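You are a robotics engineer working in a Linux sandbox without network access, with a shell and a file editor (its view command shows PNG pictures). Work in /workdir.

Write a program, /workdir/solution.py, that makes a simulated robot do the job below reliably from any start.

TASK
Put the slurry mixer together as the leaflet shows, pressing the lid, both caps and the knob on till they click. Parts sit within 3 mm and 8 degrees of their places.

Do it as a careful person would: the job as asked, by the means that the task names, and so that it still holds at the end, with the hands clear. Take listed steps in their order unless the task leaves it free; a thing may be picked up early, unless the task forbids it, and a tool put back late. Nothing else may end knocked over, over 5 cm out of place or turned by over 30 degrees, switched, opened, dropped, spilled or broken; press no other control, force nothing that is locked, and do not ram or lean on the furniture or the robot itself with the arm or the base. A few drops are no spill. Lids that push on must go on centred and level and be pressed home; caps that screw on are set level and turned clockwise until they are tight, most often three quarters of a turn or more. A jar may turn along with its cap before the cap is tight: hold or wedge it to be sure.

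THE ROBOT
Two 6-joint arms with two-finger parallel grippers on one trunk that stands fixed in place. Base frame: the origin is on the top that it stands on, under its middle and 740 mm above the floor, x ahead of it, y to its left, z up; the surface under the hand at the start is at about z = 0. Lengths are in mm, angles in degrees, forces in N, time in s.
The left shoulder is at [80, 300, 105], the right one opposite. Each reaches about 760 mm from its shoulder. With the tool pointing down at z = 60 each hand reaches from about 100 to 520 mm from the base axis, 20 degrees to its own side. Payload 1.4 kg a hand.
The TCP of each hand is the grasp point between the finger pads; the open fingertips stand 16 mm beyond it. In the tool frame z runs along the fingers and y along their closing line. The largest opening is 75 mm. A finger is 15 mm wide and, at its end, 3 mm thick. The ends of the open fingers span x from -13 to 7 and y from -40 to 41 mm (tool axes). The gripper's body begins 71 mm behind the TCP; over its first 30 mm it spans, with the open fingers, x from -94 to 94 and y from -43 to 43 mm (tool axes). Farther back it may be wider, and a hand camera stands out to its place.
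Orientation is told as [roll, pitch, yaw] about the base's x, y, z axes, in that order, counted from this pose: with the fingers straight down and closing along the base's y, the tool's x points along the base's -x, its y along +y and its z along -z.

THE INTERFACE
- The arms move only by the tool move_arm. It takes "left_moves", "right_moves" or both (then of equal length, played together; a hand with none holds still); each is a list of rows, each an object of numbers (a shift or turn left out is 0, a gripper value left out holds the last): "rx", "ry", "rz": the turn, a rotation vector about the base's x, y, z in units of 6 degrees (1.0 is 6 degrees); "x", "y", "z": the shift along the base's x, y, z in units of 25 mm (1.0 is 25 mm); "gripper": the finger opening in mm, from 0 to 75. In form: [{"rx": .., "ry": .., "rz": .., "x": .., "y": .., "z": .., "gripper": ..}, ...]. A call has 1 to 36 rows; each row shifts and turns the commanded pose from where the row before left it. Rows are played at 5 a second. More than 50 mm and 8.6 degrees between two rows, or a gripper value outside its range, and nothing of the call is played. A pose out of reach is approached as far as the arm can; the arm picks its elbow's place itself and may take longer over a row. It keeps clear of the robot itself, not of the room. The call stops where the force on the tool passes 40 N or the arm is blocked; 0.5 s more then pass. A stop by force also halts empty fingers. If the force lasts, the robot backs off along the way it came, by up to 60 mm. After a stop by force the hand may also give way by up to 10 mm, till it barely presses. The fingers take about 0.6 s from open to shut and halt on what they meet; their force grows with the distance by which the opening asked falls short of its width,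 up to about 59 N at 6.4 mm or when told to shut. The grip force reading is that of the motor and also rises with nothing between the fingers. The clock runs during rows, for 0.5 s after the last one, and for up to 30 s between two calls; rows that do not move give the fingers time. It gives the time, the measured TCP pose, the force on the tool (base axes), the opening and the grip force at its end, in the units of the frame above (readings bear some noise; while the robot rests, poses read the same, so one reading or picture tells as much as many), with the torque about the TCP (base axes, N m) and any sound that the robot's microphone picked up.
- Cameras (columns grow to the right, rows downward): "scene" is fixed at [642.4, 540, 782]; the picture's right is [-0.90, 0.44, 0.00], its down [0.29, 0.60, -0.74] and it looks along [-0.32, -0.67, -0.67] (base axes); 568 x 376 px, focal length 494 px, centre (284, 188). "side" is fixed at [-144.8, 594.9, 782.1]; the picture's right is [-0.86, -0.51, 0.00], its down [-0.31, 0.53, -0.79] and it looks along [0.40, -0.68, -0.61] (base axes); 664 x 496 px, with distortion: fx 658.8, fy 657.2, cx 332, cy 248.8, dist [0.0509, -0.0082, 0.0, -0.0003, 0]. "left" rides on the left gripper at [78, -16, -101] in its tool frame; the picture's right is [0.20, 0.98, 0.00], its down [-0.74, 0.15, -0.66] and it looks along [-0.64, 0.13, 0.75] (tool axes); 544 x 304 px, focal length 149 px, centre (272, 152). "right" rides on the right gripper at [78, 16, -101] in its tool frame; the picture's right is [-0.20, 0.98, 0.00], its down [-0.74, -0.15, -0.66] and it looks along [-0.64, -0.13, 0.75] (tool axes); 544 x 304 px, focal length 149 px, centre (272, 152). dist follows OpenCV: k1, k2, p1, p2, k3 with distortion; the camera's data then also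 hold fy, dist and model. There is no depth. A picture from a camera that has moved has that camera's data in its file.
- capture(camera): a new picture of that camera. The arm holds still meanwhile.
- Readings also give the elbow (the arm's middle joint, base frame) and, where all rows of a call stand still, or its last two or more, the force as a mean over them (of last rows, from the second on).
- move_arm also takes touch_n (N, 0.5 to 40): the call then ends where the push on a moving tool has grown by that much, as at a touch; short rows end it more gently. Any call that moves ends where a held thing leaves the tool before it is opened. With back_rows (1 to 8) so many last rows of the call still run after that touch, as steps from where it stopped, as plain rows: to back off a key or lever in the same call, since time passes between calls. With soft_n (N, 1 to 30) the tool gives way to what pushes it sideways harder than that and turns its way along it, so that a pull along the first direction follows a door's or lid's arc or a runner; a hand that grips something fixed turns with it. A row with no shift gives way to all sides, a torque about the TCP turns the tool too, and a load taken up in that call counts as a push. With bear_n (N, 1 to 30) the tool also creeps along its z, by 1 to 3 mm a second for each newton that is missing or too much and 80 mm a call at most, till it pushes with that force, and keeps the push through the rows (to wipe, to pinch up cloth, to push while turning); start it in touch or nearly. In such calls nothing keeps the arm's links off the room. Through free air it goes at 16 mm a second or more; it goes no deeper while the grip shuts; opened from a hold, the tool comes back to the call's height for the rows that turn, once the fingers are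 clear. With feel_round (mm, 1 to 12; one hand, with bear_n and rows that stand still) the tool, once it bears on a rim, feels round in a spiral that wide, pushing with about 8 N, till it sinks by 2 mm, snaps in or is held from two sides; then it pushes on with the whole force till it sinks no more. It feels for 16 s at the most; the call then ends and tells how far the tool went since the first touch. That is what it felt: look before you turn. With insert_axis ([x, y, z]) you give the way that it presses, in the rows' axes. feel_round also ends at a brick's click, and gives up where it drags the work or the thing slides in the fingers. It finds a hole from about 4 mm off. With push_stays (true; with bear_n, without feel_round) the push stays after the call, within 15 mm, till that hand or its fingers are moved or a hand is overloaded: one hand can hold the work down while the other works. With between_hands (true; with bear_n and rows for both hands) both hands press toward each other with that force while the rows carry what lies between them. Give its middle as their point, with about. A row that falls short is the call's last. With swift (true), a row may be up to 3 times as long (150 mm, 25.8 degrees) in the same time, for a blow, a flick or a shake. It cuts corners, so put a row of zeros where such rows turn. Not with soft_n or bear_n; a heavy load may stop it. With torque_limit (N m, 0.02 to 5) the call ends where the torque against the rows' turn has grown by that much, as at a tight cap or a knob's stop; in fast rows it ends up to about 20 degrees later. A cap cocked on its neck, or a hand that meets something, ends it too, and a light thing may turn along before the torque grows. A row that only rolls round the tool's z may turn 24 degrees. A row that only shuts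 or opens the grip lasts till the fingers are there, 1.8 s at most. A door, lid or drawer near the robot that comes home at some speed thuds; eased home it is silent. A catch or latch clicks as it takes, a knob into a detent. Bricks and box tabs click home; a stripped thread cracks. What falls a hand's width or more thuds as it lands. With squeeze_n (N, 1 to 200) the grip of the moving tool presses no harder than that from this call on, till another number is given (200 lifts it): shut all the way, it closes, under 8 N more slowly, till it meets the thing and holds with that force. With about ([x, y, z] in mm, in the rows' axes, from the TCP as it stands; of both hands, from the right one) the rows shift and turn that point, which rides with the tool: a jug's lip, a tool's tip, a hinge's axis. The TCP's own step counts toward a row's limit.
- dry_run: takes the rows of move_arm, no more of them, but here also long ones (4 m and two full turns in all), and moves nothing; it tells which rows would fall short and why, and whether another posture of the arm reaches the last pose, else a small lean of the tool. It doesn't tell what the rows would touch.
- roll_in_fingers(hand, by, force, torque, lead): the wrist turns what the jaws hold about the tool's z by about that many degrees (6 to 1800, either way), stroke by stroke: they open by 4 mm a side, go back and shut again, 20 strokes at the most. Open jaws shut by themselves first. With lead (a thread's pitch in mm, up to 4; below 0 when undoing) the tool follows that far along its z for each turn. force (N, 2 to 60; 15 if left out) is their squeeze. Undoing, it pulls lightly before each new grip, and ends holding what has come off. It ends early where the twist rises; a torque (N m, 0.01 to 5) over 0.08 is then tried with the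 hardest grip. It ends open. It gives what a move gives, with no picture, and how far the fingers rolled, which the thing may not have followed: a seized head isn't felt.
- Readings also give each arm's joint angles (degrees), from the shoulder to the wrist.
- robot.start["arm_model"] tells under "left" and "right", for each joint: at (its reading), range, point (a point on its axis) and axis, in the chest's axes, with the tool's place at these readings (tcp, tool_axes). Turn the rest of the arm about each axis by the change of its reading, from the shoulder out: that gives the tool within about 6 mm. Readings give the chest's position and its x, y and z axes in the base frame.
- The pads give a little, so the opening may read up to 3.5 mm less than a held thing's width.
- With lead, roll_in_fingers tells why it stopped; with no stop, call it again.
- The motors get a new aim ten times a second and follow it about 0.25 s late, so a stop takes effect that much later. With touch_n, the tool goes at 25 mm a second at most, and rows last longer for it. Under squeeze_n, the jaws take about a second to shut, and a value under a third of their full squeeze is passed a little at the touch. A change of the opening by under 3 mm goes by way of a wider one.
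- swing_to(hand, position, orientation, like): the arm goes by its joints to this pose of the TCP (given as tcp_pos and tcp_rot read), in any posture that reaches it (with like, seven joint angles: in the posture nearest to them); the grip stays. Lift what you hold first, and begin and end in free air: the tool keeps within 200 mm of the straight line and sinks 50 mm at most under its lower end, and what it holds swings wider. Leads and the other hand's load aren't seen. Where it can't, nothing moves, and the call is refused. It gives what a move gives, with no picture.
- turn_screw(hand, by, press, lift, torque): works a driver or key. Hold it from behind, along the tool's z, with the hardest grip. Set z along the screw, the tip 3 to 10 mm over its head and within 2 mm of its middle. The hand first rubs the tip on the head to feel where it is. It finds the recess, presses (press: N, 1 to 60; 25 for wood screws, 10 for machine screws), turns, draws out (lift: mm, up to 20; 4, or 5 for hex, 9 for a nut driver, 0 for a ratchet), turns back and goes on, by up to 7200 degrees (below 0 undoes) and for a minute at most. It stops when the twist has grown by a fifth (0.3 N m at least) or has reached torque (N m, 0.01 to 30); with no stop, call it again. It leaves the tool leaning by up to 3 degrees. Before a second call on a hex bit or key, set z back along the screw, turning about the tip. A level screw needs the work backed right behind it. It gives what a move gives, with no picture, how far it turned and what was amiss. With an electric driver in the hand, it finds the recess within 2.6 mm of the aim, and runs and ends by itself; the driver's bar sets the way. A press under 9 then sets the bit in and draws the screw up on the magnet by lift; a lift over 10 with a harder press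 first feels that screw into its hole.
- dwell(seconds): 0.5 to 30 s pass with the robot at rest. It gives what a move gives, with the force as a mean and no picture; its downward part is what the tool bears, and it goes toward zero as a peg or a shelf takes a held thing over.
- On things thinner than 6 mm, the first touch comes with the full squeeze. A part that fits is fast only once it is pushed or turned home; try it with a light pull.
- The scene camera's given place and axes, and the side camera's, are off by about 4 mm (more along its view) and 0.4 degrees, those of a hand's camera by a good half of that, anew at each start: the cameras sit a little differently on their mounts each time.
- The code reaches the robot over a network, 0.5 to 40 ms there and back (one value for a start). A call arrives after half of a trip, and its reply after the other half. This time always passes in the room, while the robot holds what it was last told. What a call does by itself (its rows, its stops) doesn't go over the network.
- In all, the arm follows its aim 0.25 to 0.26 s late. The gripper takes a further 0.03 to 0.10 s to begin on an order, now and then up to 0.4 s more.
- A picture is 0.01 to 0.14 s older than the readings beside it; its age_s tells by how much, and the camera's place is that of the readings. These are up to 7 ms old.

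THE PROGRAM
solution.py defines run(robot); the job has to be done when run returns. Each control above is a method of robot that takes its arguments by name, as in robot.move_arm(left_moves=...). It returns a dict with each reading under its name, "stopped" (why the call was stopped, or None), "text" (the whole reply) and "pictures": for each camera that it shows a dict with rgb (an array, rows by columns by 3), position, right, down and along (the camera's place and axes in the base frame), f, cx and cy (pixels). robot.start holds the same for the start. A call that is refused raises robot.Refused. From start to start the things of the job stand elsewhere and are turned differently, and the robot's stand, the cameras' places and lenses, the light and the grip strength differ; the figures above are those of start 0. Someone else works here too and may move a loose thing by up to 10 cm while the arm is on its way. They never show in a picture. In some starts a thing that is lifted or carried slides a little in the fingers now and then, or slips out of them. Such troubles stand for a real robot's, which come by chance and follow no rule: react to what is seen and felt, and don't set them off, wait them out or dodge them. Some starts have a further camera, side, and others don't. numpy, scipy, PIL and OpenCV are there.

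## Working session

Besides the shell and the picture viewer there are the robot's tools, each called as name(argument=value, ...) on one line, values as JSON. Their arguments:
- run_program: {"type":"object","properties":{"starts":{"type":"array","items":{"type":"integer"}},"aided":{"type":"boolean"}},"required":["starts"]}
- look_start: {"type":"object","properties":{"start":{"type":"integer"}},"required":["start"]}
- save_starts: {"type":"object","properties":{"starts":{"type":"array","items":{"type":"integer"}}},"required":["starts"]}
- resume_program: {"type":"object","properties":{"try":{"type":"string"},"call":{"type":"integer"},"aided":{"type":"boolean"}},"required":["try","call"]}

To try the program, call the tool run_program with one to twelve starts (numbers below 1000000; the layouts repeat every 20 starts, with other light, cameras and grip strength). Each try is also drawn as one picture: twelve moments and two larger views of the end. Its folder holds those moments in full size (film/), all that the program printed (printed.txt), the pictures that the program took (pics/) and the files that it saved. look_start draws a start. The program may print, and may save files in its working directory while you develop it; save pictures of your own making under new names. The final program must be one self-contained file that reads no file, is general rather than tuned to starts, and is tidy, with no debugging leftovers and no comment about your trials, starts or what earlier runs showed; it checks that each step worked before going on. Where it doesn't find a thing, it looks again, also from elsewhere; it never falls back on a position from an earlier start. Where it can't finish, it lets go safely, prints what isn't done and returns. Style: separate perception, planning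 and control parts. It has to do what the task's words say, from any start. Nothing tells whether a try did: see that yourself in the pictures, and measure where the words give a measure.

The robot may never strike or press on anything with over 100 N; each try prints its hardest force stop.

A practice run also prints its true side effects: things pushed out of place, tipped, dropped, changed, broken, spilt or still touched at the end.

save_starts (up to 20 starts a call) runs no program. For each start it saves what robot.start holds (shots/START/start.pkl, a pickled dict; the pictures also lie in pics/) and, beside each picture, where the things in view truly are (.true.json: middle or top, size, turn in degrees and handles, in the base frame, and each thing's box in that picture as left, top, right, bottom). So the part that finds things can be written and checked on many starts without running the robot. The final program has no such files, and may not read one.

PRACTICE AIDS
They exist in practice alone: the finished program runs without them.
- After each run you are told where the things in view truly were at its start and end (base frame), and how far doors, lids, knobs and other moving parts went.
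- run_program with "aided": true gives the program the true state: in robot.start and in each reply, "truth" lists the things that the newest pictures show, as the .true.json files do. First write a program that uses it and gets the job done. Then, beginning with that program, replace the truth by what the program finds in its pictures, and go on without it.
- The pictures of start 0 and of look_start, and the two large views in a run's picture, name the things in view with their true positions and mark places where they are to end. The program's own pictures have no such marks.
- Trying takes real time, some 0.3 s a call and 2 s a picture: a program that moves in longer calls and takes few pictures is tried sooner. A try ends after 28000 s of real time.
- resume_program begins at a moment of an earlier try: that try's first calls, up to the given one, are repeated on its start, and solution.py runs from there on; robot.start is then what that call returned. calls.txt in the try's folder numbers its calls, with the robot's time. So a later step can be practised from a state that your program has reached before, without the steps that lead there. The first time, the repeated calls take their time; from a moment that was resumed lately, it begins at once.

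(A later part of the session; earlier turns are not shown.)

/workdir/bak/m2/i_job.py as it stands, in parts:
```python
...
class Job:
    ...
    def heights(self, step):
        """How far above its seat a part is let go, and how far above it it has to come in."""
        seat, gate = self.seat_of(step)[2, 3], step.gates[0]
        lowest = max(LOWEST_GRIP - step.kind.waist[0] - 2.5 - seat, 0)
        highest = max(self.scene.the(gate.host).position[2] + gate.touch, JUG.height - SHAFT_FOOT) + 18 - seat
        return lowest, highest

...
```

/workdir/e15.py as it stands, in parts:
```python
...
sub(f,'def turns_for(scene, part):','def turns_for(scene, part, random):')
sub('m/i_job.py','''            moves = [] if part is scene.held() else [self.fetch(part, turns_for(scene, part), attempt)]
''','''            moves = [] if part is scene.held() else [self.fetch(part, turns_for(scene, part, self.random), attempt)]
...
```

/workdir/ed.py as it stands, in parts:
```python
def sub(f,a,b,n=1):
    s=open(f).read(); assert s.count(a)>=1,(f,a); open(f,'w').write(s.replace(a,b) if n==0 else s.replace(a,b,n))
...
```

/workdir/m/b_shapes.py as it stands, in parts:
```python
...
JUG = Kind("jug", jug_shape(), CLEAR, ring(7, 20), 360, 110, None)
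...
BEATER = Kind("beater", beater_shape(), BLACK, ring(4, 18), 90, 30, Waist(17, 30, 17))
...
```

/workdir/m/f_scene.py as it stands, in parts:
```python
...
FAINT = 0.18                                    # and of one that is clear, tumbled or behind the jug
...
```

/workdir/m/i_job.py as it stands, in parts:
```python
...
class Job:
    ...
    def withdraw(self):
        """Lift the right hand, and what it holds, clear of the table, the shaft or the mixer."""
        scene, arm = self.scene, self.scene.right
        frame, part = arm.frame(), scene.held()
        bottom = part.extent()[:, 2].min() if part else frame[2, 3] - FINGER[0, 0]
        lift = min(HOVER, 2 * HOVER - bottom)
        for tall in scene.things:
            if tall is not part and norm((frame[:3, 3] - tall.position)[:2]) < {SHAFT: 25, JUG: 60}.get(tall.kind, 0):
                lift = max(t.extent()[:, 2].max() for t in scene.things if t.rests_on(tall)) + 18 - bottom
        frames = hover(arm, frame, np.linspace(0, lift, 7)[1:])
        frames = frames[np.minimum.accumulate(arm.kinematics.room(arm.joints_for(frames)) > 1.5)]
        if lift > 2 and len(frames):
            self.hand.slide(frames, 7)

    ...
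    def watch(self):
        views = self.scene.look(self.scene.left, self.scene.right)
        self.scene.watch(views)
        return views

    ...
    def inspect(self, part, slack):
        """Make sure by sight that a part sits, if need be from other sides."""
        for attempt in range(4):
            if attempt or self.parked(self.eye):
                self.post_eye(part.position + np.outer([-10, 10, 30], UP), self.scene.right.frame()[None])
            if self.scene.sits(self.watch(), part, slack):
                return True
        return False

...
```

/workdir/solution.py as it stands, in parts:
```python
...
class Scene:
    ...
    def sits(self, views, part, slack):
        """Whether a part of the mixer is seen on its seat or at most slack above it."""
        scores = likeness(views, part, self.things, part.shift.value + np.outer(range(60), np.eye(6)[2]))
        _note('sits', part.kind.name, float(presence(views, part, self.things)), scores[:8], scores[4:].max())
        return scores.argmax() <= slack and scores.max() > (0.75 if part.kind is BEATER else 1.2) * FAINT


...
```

```bash
cd /workdir && cat m/f_scene.py && cat ed.py fb.py b.py
```

```text
# ======================================================================
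# Perception: keeping track of the scene
# ======================================================================

THERE = 0.27                                    # the least edge match of a thing that is where expected,
FAINT = 0.18                                    # and of one that is clear, tumbled or behind the jug
LOOSE = on_table(2, 4)                          # how well the pose of a part on the table is known,
IN_HAND = [1.2, 1.2, 1.2, 1.5, 1.5, 3.0]        # that of a held part,
JUG_PLAY = on_table(1.5, 2)                     # and that of the jug


class Scene:
    """What is known of the arms and the things, kept up to date with the hands' cameras."""

    def __init__(self, robot):
        self.robot = robot
        self.left, self.right = (ArmModel(robot.start, side) for side in ("left", "right"))
        self.things = []
        self.homes = []         # places on the table where parts have stood
        self.fence = 0.0        # the leaflet stands beyond the farthest part
        self.alarms = 0         # how often in the present step the jug seemed to be gone

    def other(self, arm):
        return self.left if arm is self.right else self.right

    def the(self, kind):
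        return next(thing for thing in self.things if thing.kind is kind)

    def mixer(self):
        """The jug and all that has been put on it."""
        return [thing for thing in self.things if thing.rests_on(self.the(JUG))]

    def held(self):
        return next((thing for thing in self.things if thing.parent is self.right), None)

    def yard(self):
        """Border lines of the area in which nothing stands but the mixer's parts."""
        return ConvexHull(np.array([*self.homes, self.right.kinematics.foot])[:, :2]).equations

    def picture(self, arm):
        picture = self.robot.capture(camera=arm.side)["pictures"][arm.side]
        arm.read_picture(picture)
        return View(arm, picture, self.other(arm))

    def look(self, *arms):
        """Take pictures, and find from them where the hands truly are among the things that stand about."""
        views = [self.picture(arm) for arm in arms]
        standing = [thing for thing in self.things if thing is not self.held()]
        for view in views:
            realign([view], standing, view.arm.drift, self.things)
            adjust([view], standing, [view.arm.drift], self.things, (2, 1.5))
        _note('drift', *[view.arm.drift.value.round(1) for view in views])
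        return views

    def calibrate(self, views):
        """Estimate the arms' errors and the poses of all things together."""
        free = self.left.errors + self.right.errors + [view.posture.play for view in views]
        adjust(views, self.things, free + [thing.shift for thing in self.things], reaches=(4, 3, 2, 1.5))

    def take_stock(self, views):
        """Find all parts in pictures from all round, and return the kinds that are missing."""
        self.things = []
        calibrate_roughly(views)
        missing = [LID, KNOB, SPOUT_CAP, SPACER, BEATER, BEATER]
        for faint in ([], [STAND, JUG, SHAFT_CAP, BUSH, CRANK], []):
            sweep, missing = Sweep(views), missing + faint
            for kind in list(missing):
                score, thing = sweep.find(kind, self.things)
                _note('find', kind.name, float(score), thing and thing.position)
                if score > enough(kind):
                    self.things.append(thing.loosen(on_table(5, 10)))
                    missing.remove(kind)
            self.calibrate(views)
            for thing in self.things:
                self.find_turn(views, thing)
        if not missing:
            for thing in self.things:
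                self.note_home(thing.loosen(JUG_PLAY if thing.kind is JUG else LOOSE))
            shaft = Thing(SHAFT).put(pose(STAND.height * UP), [0.3, 0.3, 0, 1, 1, 3], self.the(STAND))
            self.things.append(shaft)
            self.find_turn(views, shaft)
            self.fence = max(self.fence, leaflet_foot(views, self.fence, self.the(JUG).position[1]) - 5)
        return missing

    def note_home(self, thing):
        self.homes.append(thing.position * (1, 1, 0))
        self.fence = max(self.fence, thing.extent()[:, 0].max() + 12)

    def update(self, views, sought):
        """Find anew the sought part and whatever else has been moved, and return what is still missing."""
        loose = [thing for thing in self.things if not thing.parent]
        gone = [thing for thing in loose if thing is sought or not self.confirm(best_views(views, thing, 6), thing)]
        sweep = Sweep(views)
        for thing in list(gone):
            others = [t for t in self.things if not any(t.rests_on(lost) for lost in gone)]
            score, found = sweep.find_fallen(thing, others) if thing.fallen else sweep.find(thing.kind, others)
            _note('refind', thing.kind.name, float(score), found and (found.position, round(lean_of(found.frame()))), _truth(thing.kind.name))
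            if score > enough(thing.kind) - 0.07 * thing.fallen:
                self.note_home(thing.put(*found.loosen(thing.shift.sigma).place()))
                gone.remove(thing)
                thing.fallen = lean_of(thing.frame()) > 45
                if not thing.fallen:
                    self.find_turn(views, thing)
            elif thing is sought:
                thing.fallen = thing.kind in TUMBLES
        shaft = self.the(SHAFT)
        if shaft.parent is self.the(STAND):
            self.find_turn(views, shaft)
            gone += [] if self.confirm(best_views(views, shaft, 6), shaft) else [shaft]
        return gone

    def find_turn(self, views, thing):
        """Try a thing at all turns about its axis."""
        if thing.kind.period:
            views, origin, sigma = best_views(views, thing, 9), thing.local(), thing.shift.sigma
            turns = origin @ turned(np.arange(0, thing.kind.period, 5.0))
            best = max(turns, key=lambda turn: likeness(views, thing.put(turn, sigma, thing.parent)))
            adjust(views, [thing.put(best, sigma, thing.parent)], [thing.shift], self.things)

    def hidden(self, view, thing):
        """Whether a picture cannot show a thing well, since it is behind another or behind the jug's wall."""
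        core, others = apply(thing.frame(), thing.kind.core), [t for t in self.things if t is not thing]
        sight = apply(inverse(self.the(JUG).frame()), np.linspace(view.frame()[:3, 3], core.mean(0), 200))
        return view.shows(core, others).mean() < 0.3 or JUG.shape.distance(sight).min() < 4

    def confirm(self, views, thing):
        """Fit a thing anew about where it was. If it is not there, leave it as it was and say so."""
        before = thing.loosen().shift
        for scale in (1, 3):
            thing.loosen(scale * np.maximum(before.sigma, LOOSE))
            fit(views, thing, self.things)
            _note('confirm', thing.kind.name, float(presence(views, thing, self.things)), thing.shift.value)
            if presence(views, thing, self.things) > (FAINT if thing.fallen else THERE):
                thing.loosen(before.sigma)
                return True
            thing.shift = before
        return False

    def hold(self, part, local, sigma=IN_HAND):
        """Take a part to be in the right hand. Sigma counts from its waist, with y from finger to finger."""
        pad, beside = apply(inverse(local), [PAD, PAD + (0, 1, 0)])
        pivot = upright((*part.kind.waist.at, pad[2]), bearing(beside - pad) - 90)
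        return part.put(local @ pivot, sigma, self.right, inverse(pivot))

    def refit_hold(self, views):
        """Fit the held part, allowing that it has slid along its axis or swung between the fingers."""
        part = self.held()
        was, waist = part.local(), part.kind.waist
        stayed = fit(views, self.hold(part, was), self.things), part.local()
        slack = [2, 0, 0.4 * (waist.high - waist.low), 0, 3 if part.kind is SHAFT else 8, 5 * (part.kind is CRANK)]
        search(views, self.hold(part, was, slack), self.things, 3000)
        score = fit(views, self.hold(part, part.local()), self.things)
        _note('hold', float(stayed[0]), float(score), difference(was, stayed[1]), difference(was, part.local()), self.right.opening)
        if score < stayed[0] + (0.05 if len(views) > 1 or part.kind is SHAFT else 0.2):
            self.hold(part, stayed[1] if len(views) > 1 or part.kind.period else was)
        return max(score, stayed[0])

    def watch(self, views):
        """Fit the poses of the mixer and of the held part."""
        things = self.mixer() + [thing for thing in self.things if thing is self.held()]
        jug, shaft = self.the(JUG), self.the(SHAFT)
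        if self.jug_match(views) < THERE + 0.08:
            realign(views, self.mixer(), jug.loosen(on_table(6, 8)).shift, self.things)
            jug.loosen(JUG_PLAY)
        elif np.any(abs(jug.shift.value) > 1.5 * jug.shift.sigma):
            jug.loosen()
        if shaft.rests_on(jug):
            shaft.origin, shaft.shift.value[5] = shaft.origin @ turned(shaft.shift.value[5]), 0.0
            realign(views, [thing for thing in things if thing.rests_on(shaft)], shaft.shift, self.things)
        if self.held():
            search(views, self.held().loosen(), self.things, 200)
        adjust(views, self.things, [view.arm.drift for view in views] + [thing.shift for thing in things])
        _note('watch', *[f'{t.kind.name} {presence(views, t, self.things):.2f} {t.shift.value}' for t in things if t.kind in (JUG, SHAFT, LID, CRANK) or t.parent is self.right])
        _snap(views, things)
        _note('jugmatch', len(views), float(self.jug_match(views)), [round(float(self.jug_match([v])), 2) for v in views], jug.position)
        self.expect_jug(self.jug_match(views), THERE if len(views) > 1 else FAINT)

    def check_jug(self, views):
        """Make sure that the jug has not been moved, if its place is in view."""
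        jug = self.the(JUG)
        if any(view.shows(apply(jug.frame(), ring(47, 1))).mean() >= 0.5 for view in views):
            _note('checkjug', float(presence(views, jug, self.things)))
            self.expect_jug(presence(views, jug, self.things), FAINT)

    def expect_jug(self, match, least):
        """The clear jug hardly shows from some sides. Each time it had to be found anew, less of it need be seen."""
        if match < least - 0.07 * self.alarms:
            self.alarms += 1
            raise Lost("the jug is not where it was")

    def gauge(self, views):
        """Find how the beaters and the crank lie within their play on the shaft."""
        for thing in self.mixer():
            if thing.kind in (BEATER, CRANK):
                realign(views, [t for t in self.things if t.rests_on(thing)], thing.shift, self.things)
        adjust(views, self.things, [view.arm.drift for view in views] + [thing.shift for thing in self.mixer()])
        _snap(views, self.mixer()[::-1])

    def jug_match(self, views):
        return max(presence(views, thing, self.things) for thing in self.mixer() if thing.kind in (JUG, LID))

    def heights(self, views, part):
        """How much it looks as if a part of the mixer were on its seat, and each millimetre above it."""
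        scores = likeness(views, part, self.things, part.shift.value + np.outer(range(60), np.eye(6)[2]))
        _note('sits', part.kind.name, float(presence(views, part, self.things)), scores[:8], scores[4:].max())
        return scores


def sub(f,a,b,n=1):
    s=open(f).read(); assert s.count(a)>=1,(f,a); open(f,'w').write(s.replace(a,b) if n==0 else s.replace(a,b,n))
def between_(f,a,b,new):
    s=open(f).read(); i=s.index(a); j=s.index(b,i) if b else len(s); open(f,'w').write(s[:i]+new+s[j:])
import sys,glob,re,ast
d=sys.argv[1] if len(sys.argv)>1 else 'm'
src=''.join(open(f).read() for f in sorted(glob.glob(f'/workdir/{d}/[a-y]_*.py')))
out=[];ded=None
for l in src.split('\n'):
    ind=len(l)-len(l.lstrip())
    if ded is not None:
        if l.strip() and ind<=ded: ded=None
        else: l=l[4:]
    if l.rstrip().endswith('# DEV'):
        ded=ind; continue
    if re.match(r'\s*_(note|snap|save)\(',l): continue
    out.append(l.replace('_restore(robot) or ','').replace('STEPS[len(self.done):]','STEPS'))
src='\n'.join(out).rstrip()+'\n'
assert not re.search(r'\b_(note|snap|save|truth|restore)\b|DEV|truth',src)
compile(src,'s','exec')
open('/workdir/solution.py','w').write(src)
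print(len(src.split('\n')),'lines; long:',[i+1 for i,l in enumerate(src.split('\n')) if len(l)>120])
# names defined but never used
t=ast.parse(src)
defs=[n.name for n in ast.walk(t) if isinstance(n,(ast.FunctionDef,ast.ClassDef))]+[x.id for n in t.body if isinstance(n,ast.Assign) for g in n.targets for x in ast.walk(g) if isinstance(x,ast.Name)]
print('unused:',[n for n in defs if len(re.findall(r'\b'+n+r'\b',src))<2])
import sys,glob,pickle,numpy as np
src=''.join(open(f).read() for f in sorted(glob.glob('/workdir/m/[a-z]_*.py')))
A=[a for a in sys.argv[1:] if not a.endswith('.py')]
if A:
    _,ST,S=pickle.load(open(A[0]+'/snaps.pkl','rb'))
    S={k:v for k,v in S.items() if k not in('truth','text')}
    S['pictures']={h:{k:(np.asarray(v).tolist()) for k,v in p.items() if k!='rgb'} for h,p in S['pictures'].items()}
    src=src.replace('_RESUME = None','_RESUME = '+repr((ST[int(A[1])],S)))
for f in sys.argv[1:]:
    if f.endswith('.py'): src=src.replace('\n_run = run\n','\n'+open(f).read()+'\n_run = run\n')
open('/workdir/solution.py','w').write(src);compile(src,'s','exec')
```

```bash
cd /workdir && cat > /tmp/e.py <<'EOF'
import sys; sys.path.insert(0,'/workdir')
from ed import *
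f='m/i_job.py'
sub(f,'''        """Make sure by sight that a part sits, if need be from other sides."""
        for attempt in range(4):
''','''        """Make sure by sight that a part sits, if need be from several sides together."""
        scores = 0
        for attempt in range(4):
''')
sub(f,'''            if self.scene.sits(self.watch(), part, slack):
                return True
''','''            scores += self.scene.heights(self.watch(), part)
            if scores.argmax() <= slack and scores.max() > (0.75 if part.kind is BEATER else 1.2) * FAINT:
                return True
''')
sub(f,'''        for tall in scene.things:
''','''        for tall in sorted(scene.things, key=lambda thing: thing.kind is JUG):
''')
EOF
python3 /tmp/e.py; git diff --no-index --stat bak/m9 m | cat; git diff --no-index bak/m9 m | grep -v '^ ' | head -220
```

```text
bash: git: command not found
bash: git: command not found
```

```bash
cd /workdir && cat m/h_control.py
```

```text
# ======================================================================
# Control: moving an arm whose joints stick
# ======================================================================

SQUEEZE = 40        # N


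class Arm:
    """Drives one arm along paths of joint angles.

    A joint only moves once its command leads it by a band of about a degree. The driver
    keeps track of the command, learns the bands and leads each joint by its own.
    """

    ROWS = 36
    ROW_KEYS = ("x", "y", "z", "rx", "ry", "rz")
    ROW_UNITS = np.array([25, 25, 25, 6, 6, 6.0])
    MIDDLE = np.array([0, -0.15, -0.1, 0, 0, 0])    # the lead at which a joint is pushed neither way
    SHAKE = np.array([1.1, 1, -1, 1, 1, 1])     # shoulder against elbow, so that the hand hardly moves
    STIFFNESS = np.array([80, 80, 80, 10, 10, 10]) * 1000.0     # N mm per radian

    def __init__(self, robot, model):
        self.robot, self.model, self.side = robot, model, model.side
        self.kinematics = model.kinematics
        self.aim = self.kinematics.forward(model.q)
        self.band = np.array([0.5, 1.2, 1.1, 1.15, 1.15, 0.85])
        self.middle = self.MIDDLE
        self.reply = robot.start
        self.clicks = self.pops = 0     # heard as parts snap home, and as they spring loose

    @property
    def command(self):
        return self.kinematics.backward(self.aim)

    def _bands(self, q):
        bands = np.zeros(np.shape(q)) + self.band
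        bands[..., 1] *= 0.48 + 0.39 * abs(self.kinematics.loads(q)[..., 0])
        return bands

    def _poses(self, commands):
        return self.kinematics.forward(self.kinematics.within(commands, 0.7))

    def _rows(self, commands):
        """Rows that lead through these commands, rounded as the robot does, and the aim after each."""
        aim, rows, aims = self.aim, [], []
        for goal in self._poses(commands):
            pieces = int(max(norm(difference(aim, goal).reshape(2, 3), axis=1) / (45, 8))) + 1
            for left in range(pieces, 0, -1):
                step = difference(aim, goal) / left
                step = np.r_[step[:3].round(1), step[3:].round(2)]
                aim = pose(aim[:3, 3] + step[:3], rot(step[3:]) @ aim[:3, :3])
                rows.append(dict(zip(self.ROW_KEYS, (step / self.ROW_UNITS).tolist())))
                aims.append(aim)
        return rows, aims

    def play(self, commands, opening=None, **options):
        rows, aims = self._rows(commands)
        if opening is not None:
            rows[0]["gripper"] = float(opening)
        for first in range(0, len(rows), self.ROWS):
            part = rows[first:first + self.ROWS]
            try:
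                self.reply = self.robot.move_arm(**{self.side + "_moves": part}, **options)
            except self.robot.Refused as refusal:
                raise Setback(str(refusal)) from refusal
            self.model.read(self.reply)
            self.aim = aims[first + len(part) - 1]
            heard = " ".join(re.findall("heard:.*", self.reply["text"]))
            self.clicks += heard.count("snap") + heard.count("click")
            self.pops += heard.count("pop")
            if self.reply["stopped"] or "out of reach" in self.reply["text"]:
                self.aim = self.kinematics.forward(self.model.q)
                raise Lost(self.reply["stopped"]) if self.reply["stopped"] else Setback("the arm fell short")

    def _learn(self, short):
        """Allow for a lasting miss. Beyond a small bias of the joints, it shows that the aim has slipped."""
        wanted = self.middle + short
        self.middle = wanted.clip(-0.5, 0.5)
        self.aim = self.kinematics.forward(self.command - wanted + self.middle)

    def allows(self, path, stops=()):
        """Whether the robot itself would let the arm take this path, and then settle at these postures."""
        picks = path[np.linspace(0, len(path) - 1, min(len(path), 26)).round().astype(int)]
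        commands = list(picks[1:] + np.sign(np.diff(picks, axis=0)) * self._bands(picks[1:]))
        commands += [q + swing * self.SHAKE * self._bands(q) for q in stops for swing in (-1.6, 1.6)]
        poses = np.r_[[self.aim], self._poses(commands + self.middle)]
        rows = [dict(zip(self.ROW_KEYS, step))
                for step in (difference(poses[:-1], poses[1:]) / self.ROW_UNITS).tolist()]
        try:
            return "fall short" not in self.robot.dry_run(**{self.side + "_moves": rows})["text"]
        except self.robot.Refused:
            return False

    def glide(self, path, pace=22.0, opening=None, free=True):
        """Follow a path from where the arm is, by pace mm a row at most, gently at both ends."""
        path = np.array([self.model.q, *path])
        steps = difference(*(self.kinematics.forward(part) for part in (path[:-1], path[1:])))
        lengths = np.max([norm(steps[:, :3], axis=1), 4 * norm(steps[:, 3:], axis=1),
                          2 * abs(np.diff(path, axis=0)).max(1)], 0)
        way = np.r_[0, np.cumsum(lengths + 1e-9)]
        count = int(way[-1] / pace) + 5
        speeds = np.min([np.arange(1, count + 1) / 3, np.arange(count, 0, -1) / 5, np.ones(count)], 0)
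        marks = np.r_[0, np.cumsum(speeds)] / speeds.sum() * way[-1]
        goals = np.array([np.interp(marks, way, joint) for joint in path.T]).T
        leads = np.clip(np.diff(goals, axis=0) / speeds[:, None] * speeds.sum() / 0.25, -1, 1)
        commands = list(goals[1:] + self.middle + leads * self._bands(goals[1:]))
        self.play(commands + commands[-1:] * 3 + [path[-1] + self.middle], opening)
        short = free * (path[-1] - self.model.q)
        if free and norm(difference(self.model.pose_at(path[-1]), self.model.frame())[:3]) > 25:
            self.play([self.model.q + self.middle])
            raise Lost(f"the {self.side} hand was held up")
        if np.any(abs(short) > 0.5 + self.band):
            _note('RESYNC', self.side, short, self.model.q.round())
            self.middle = self.MIDDLE
            self.aim = self.kinematics.forward(self.model.q + self.middle)
            self.glide(path[-1:], 4, free=False)
        else:
            short = short.clip(-0.8, 0.8) * (abs(path[-1] - path[0]) > 1.5) * (abs(leads[-1]) == 1)
            self._learn(0.2 * short)
            self.band += 0.12 * short * leads[-1]

    def slide(self, frames, pace=6.0, opening=None, free=True):
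        """Move the hand in straight lines through these poses."""
        frames = [self.model.frame(), *np.reshape(frames, (-1, 4, 4))]
        poses = np.concatenate([between(a, b, np.linspace(0, 1, 9)[1:]) for a, b in zip(frames, frames[1:])])
        path = self.model.joints_for(poses)
        if self.kinematics.room(path).min() < -3 or self.kinematics.room(path[-1]) < 0:
            raise Setback("the way is out of the arm's reach")
        self.glide(self.kinematics.within(path, 0.7), pace, opening, free)

    def settle(self, frame, within):
        """Come to rest exactly at a pose close by, by shaking the joints about it less and less."""
        def miss():
            return norm(difference(frame, self.model.frame())[:3] * (1, 1, 0.6))

        q = self.model.joints_for(frame)
        swings = np.linspace(1.6, 0.45, 32) * (-1) ** (np.arange(32) // 2)
        for _ in range(3):
            if within < miss() < 9:
                self.play(q + self.middle + np.outer([0, *swings, 0], self.SHAKE * self._bands(q)))
                self._learn(0.5 * np.clip(q - self.model.q, -1, 1))
                _note('  settle', difference(frame, self.model.frame()))
        return miss() < within + 2

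    def _bearing_on(self, q, point, force):
        return q + self.middle + np.degrees(self.kinematics.levers(q, point) @ force / self.STIFFNESS)

    def push(self, q, point, force):
        """Bear on what the hand meets at posture q, with a force at this point."""
        goal = self._bearing_on(q, point, force)
        self.play([*np.linspace(self.command, goal, 7)[1:], *[goal] * 3])

    def jab(self, q, point, force):
        """The same for a moment only, after which the hand draws back a little."""
        goal = self._bearing_on(q, point, force)
        back = self.model.joints_for(shifted(self.model.pose_at(q), -1.5 * unit(force)))
        rest, lead = back + self.middle, np.clip((back - q) / 0.1, -1, 1) * self._bands(q)
        self.play([*np.linspace(self.command, goal, 4)[1:], goal, goal, *[rest + lead] * 3, rest])

    def grip(self, opening, force=SQUEEZE):
        self.play([self.command] * 4, opening, squeeze_n=force)
        return self.model.opening
```

```bash
cd /workdir && diff -r bak/m9 m | grep -v '^---' | head -200; python3 b.py
```

```text
diff -r bak/m9/a_geom.py m/a_geom.py
10a11
> from contextlib import suppress
diff -r bak/m9/f_scene.py m/f_scene.py
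159,162c159
<         """Fit the poses of the mixer and of the held part.
< 
<         The clear jug hardly shows from some sides. Each time it had to be found anew, less of it need be seen.
<         """
>         """Fit the poses of the mixer and of the held part."""
179c176,187
<         if self.jug_match(views) < (THERE if len(views) > 1 else FAINT) - 0.07 * self.alarms:
>         self.expect_jug(self.jug_match(views), THERE if len(views) > 1 else FAINT)
> 
>     def check_jug(self, views):
>         """Make sure that the jug has not been moved, if its place is in view."""
>         jug = self.the(JUG)
>         if any(view.shows(apply(jug.frame(), ring(47, 1))).mean() >= 0.5 for view in views):
>             _note('checkjug', float(presence(views, jug, self.things)))
>             self.expect_jug(presence(views, jug, self.things), FAINT)
> 
>     def expect_jug(self, match, least):
>         """The clear jug hardly shows from some sides. Each time it had to be found anew, less of it need be seen."""
>         if match < least - 0.07 * self.alarms:
194,195c202,203
<     def sits(self, views, part, slack):
<         """Whether a part of the mixer is seen on its seat or at most slack above it."""
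>     def heights(self, views, part):
>         """How much it looks as if a part of the mixer were on its seat, and each millimetre above it."""
198c206
<         return scores.argmax() <= slack and scores.max() > (0.75 if part.kind is BEATER else 1.2) * FAINT
>         return scores
diff -r bak/m9/h_control.py m/h_control.py
73c73
<                 raise Setback(self.reply["stopped"] or f"the {self.side} arm fell short")
>                 raise Lost(self.reply["stopped"]) if self.reply["stopped"] else Setback("the arm fell short")
108a109,111
>         if free and norm(difference(self.model.pose_at(path[-1]), self.model.frame())[:3]) > 25:
>             self.play([self.model.q + self.middle])
>             raise Lost(f"the {self.side} hand was held up")
diff -r bak/m9/i_job.py m/i_job.py
30c30,33
<         """Go to a posture through free air, and tell whether there was a way."""
>         """Go to a posture through free air, and tell whether there was a way.
> 
>         On its way to the stops of a grasp, the hand looks for the jug before it goes below the rim.
>         """
32a36,40
>                 pause = np.flatnonzero(arm.model.pose_at(path)[:, 2, 3] > JUG.height + 25).max(initial=0)
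>                 if len(stops) and 0 < pause < len(path) - 3:
>                     arm.glide(path[:pause + 1], opening=opening)
>                     self.scene.check_jug(self.scene.look(arm.model))
>                     path = path[pause:]
53,54c61,62
<         for tall, within in ((scene.the(SHAFT), 25), (scene.the(JUG), 60)):
<             if tall is not part and norm((frame[:3, 3] - tall.position)[:2]) < within:
>         for tall in sorted(scene.things, key=lambda thing: thing.kind is JUG):
>             if tall is not part and norm((frame[:3, 3] - tall.position)[:2]) < {SHAFT: 25, JUG: 60}.get(tall.kind, 0):
62a71,76
>     @staticmethod
>     def roam(arm, q):
>         """Go about as far as a posture high above all things."""
>         with suppress(Setback):
>             arm.glide(np.linspace(arm.model.q, q, 20), opening=0)
> 
68,69c82
<                 q = q + varied * self.random.uniform(-1, 1, 6) * (9, 0, 0, 0, 8, 3)
<                 arm.glide(np.linspace(arm.model.q, q, 20), opening=0)
>                 self.roam(arm, q + varied * self.random.uniform(-1, 1, 6) * (9, 0, 0, 0, 8, 3))
71c84
<             arm.glide(np.linspace(arm.model.q, PARKED, 20))
>             self.roam(arm, PARKED)
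76,77c89,91
<             arm.slide(hand_pose((*arm.model.frame()[:2, 3], 235), 0, 24), 22)
<             arm.glide([PARKED], opening=0)
>             with suppress(Setback):
>                 arm.slide(hand_pose((*arm.model.frame()[:2, 3], 235), 0, 24), 22)
>             self.roam(arm, PARKED)
124c138
<         raise (Lost if attempt % 3 == 2 else Setback)("there is no way to grasp it")
>         raise Setback("there is no way to grasp it")
137a152
>             scene.check_jug(views)
148c163
<                 raise Setback("something is in the hand's way")
>                 raise Lost("something is in the hand's way")
352c367,368
<         """Make sure by sight that a part sits, if need be from other sides."""
>         """Make sure by sight that a part sits, if need be from several sides together."""
>         scores = 0
356c372,373
<             if self.scene.sits(self.watch(), part, slack):
>             scores += self.scene.heights(self.watch(), part)
>             if scores.argmax() <= slack and scores.max() > (0.75 if part.kind is BEATER else 1.2) * FAINT:
362,363c379,380
<     def regroup(self, part, step, setback):
<         """After a setback, get clear and find out where things are."""
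>     def regroup(self, part, step, lost):
>         """After a setback, get clear and, if something is lost, find out where things are."""
365d381
<         lost = isinstance(setback, Lost)
387c403
<                     self.regroup(part, step, setback)
>                     self.regroup(part, step, isinstance(setback, Lost) or attempt % 3 == 0)
```

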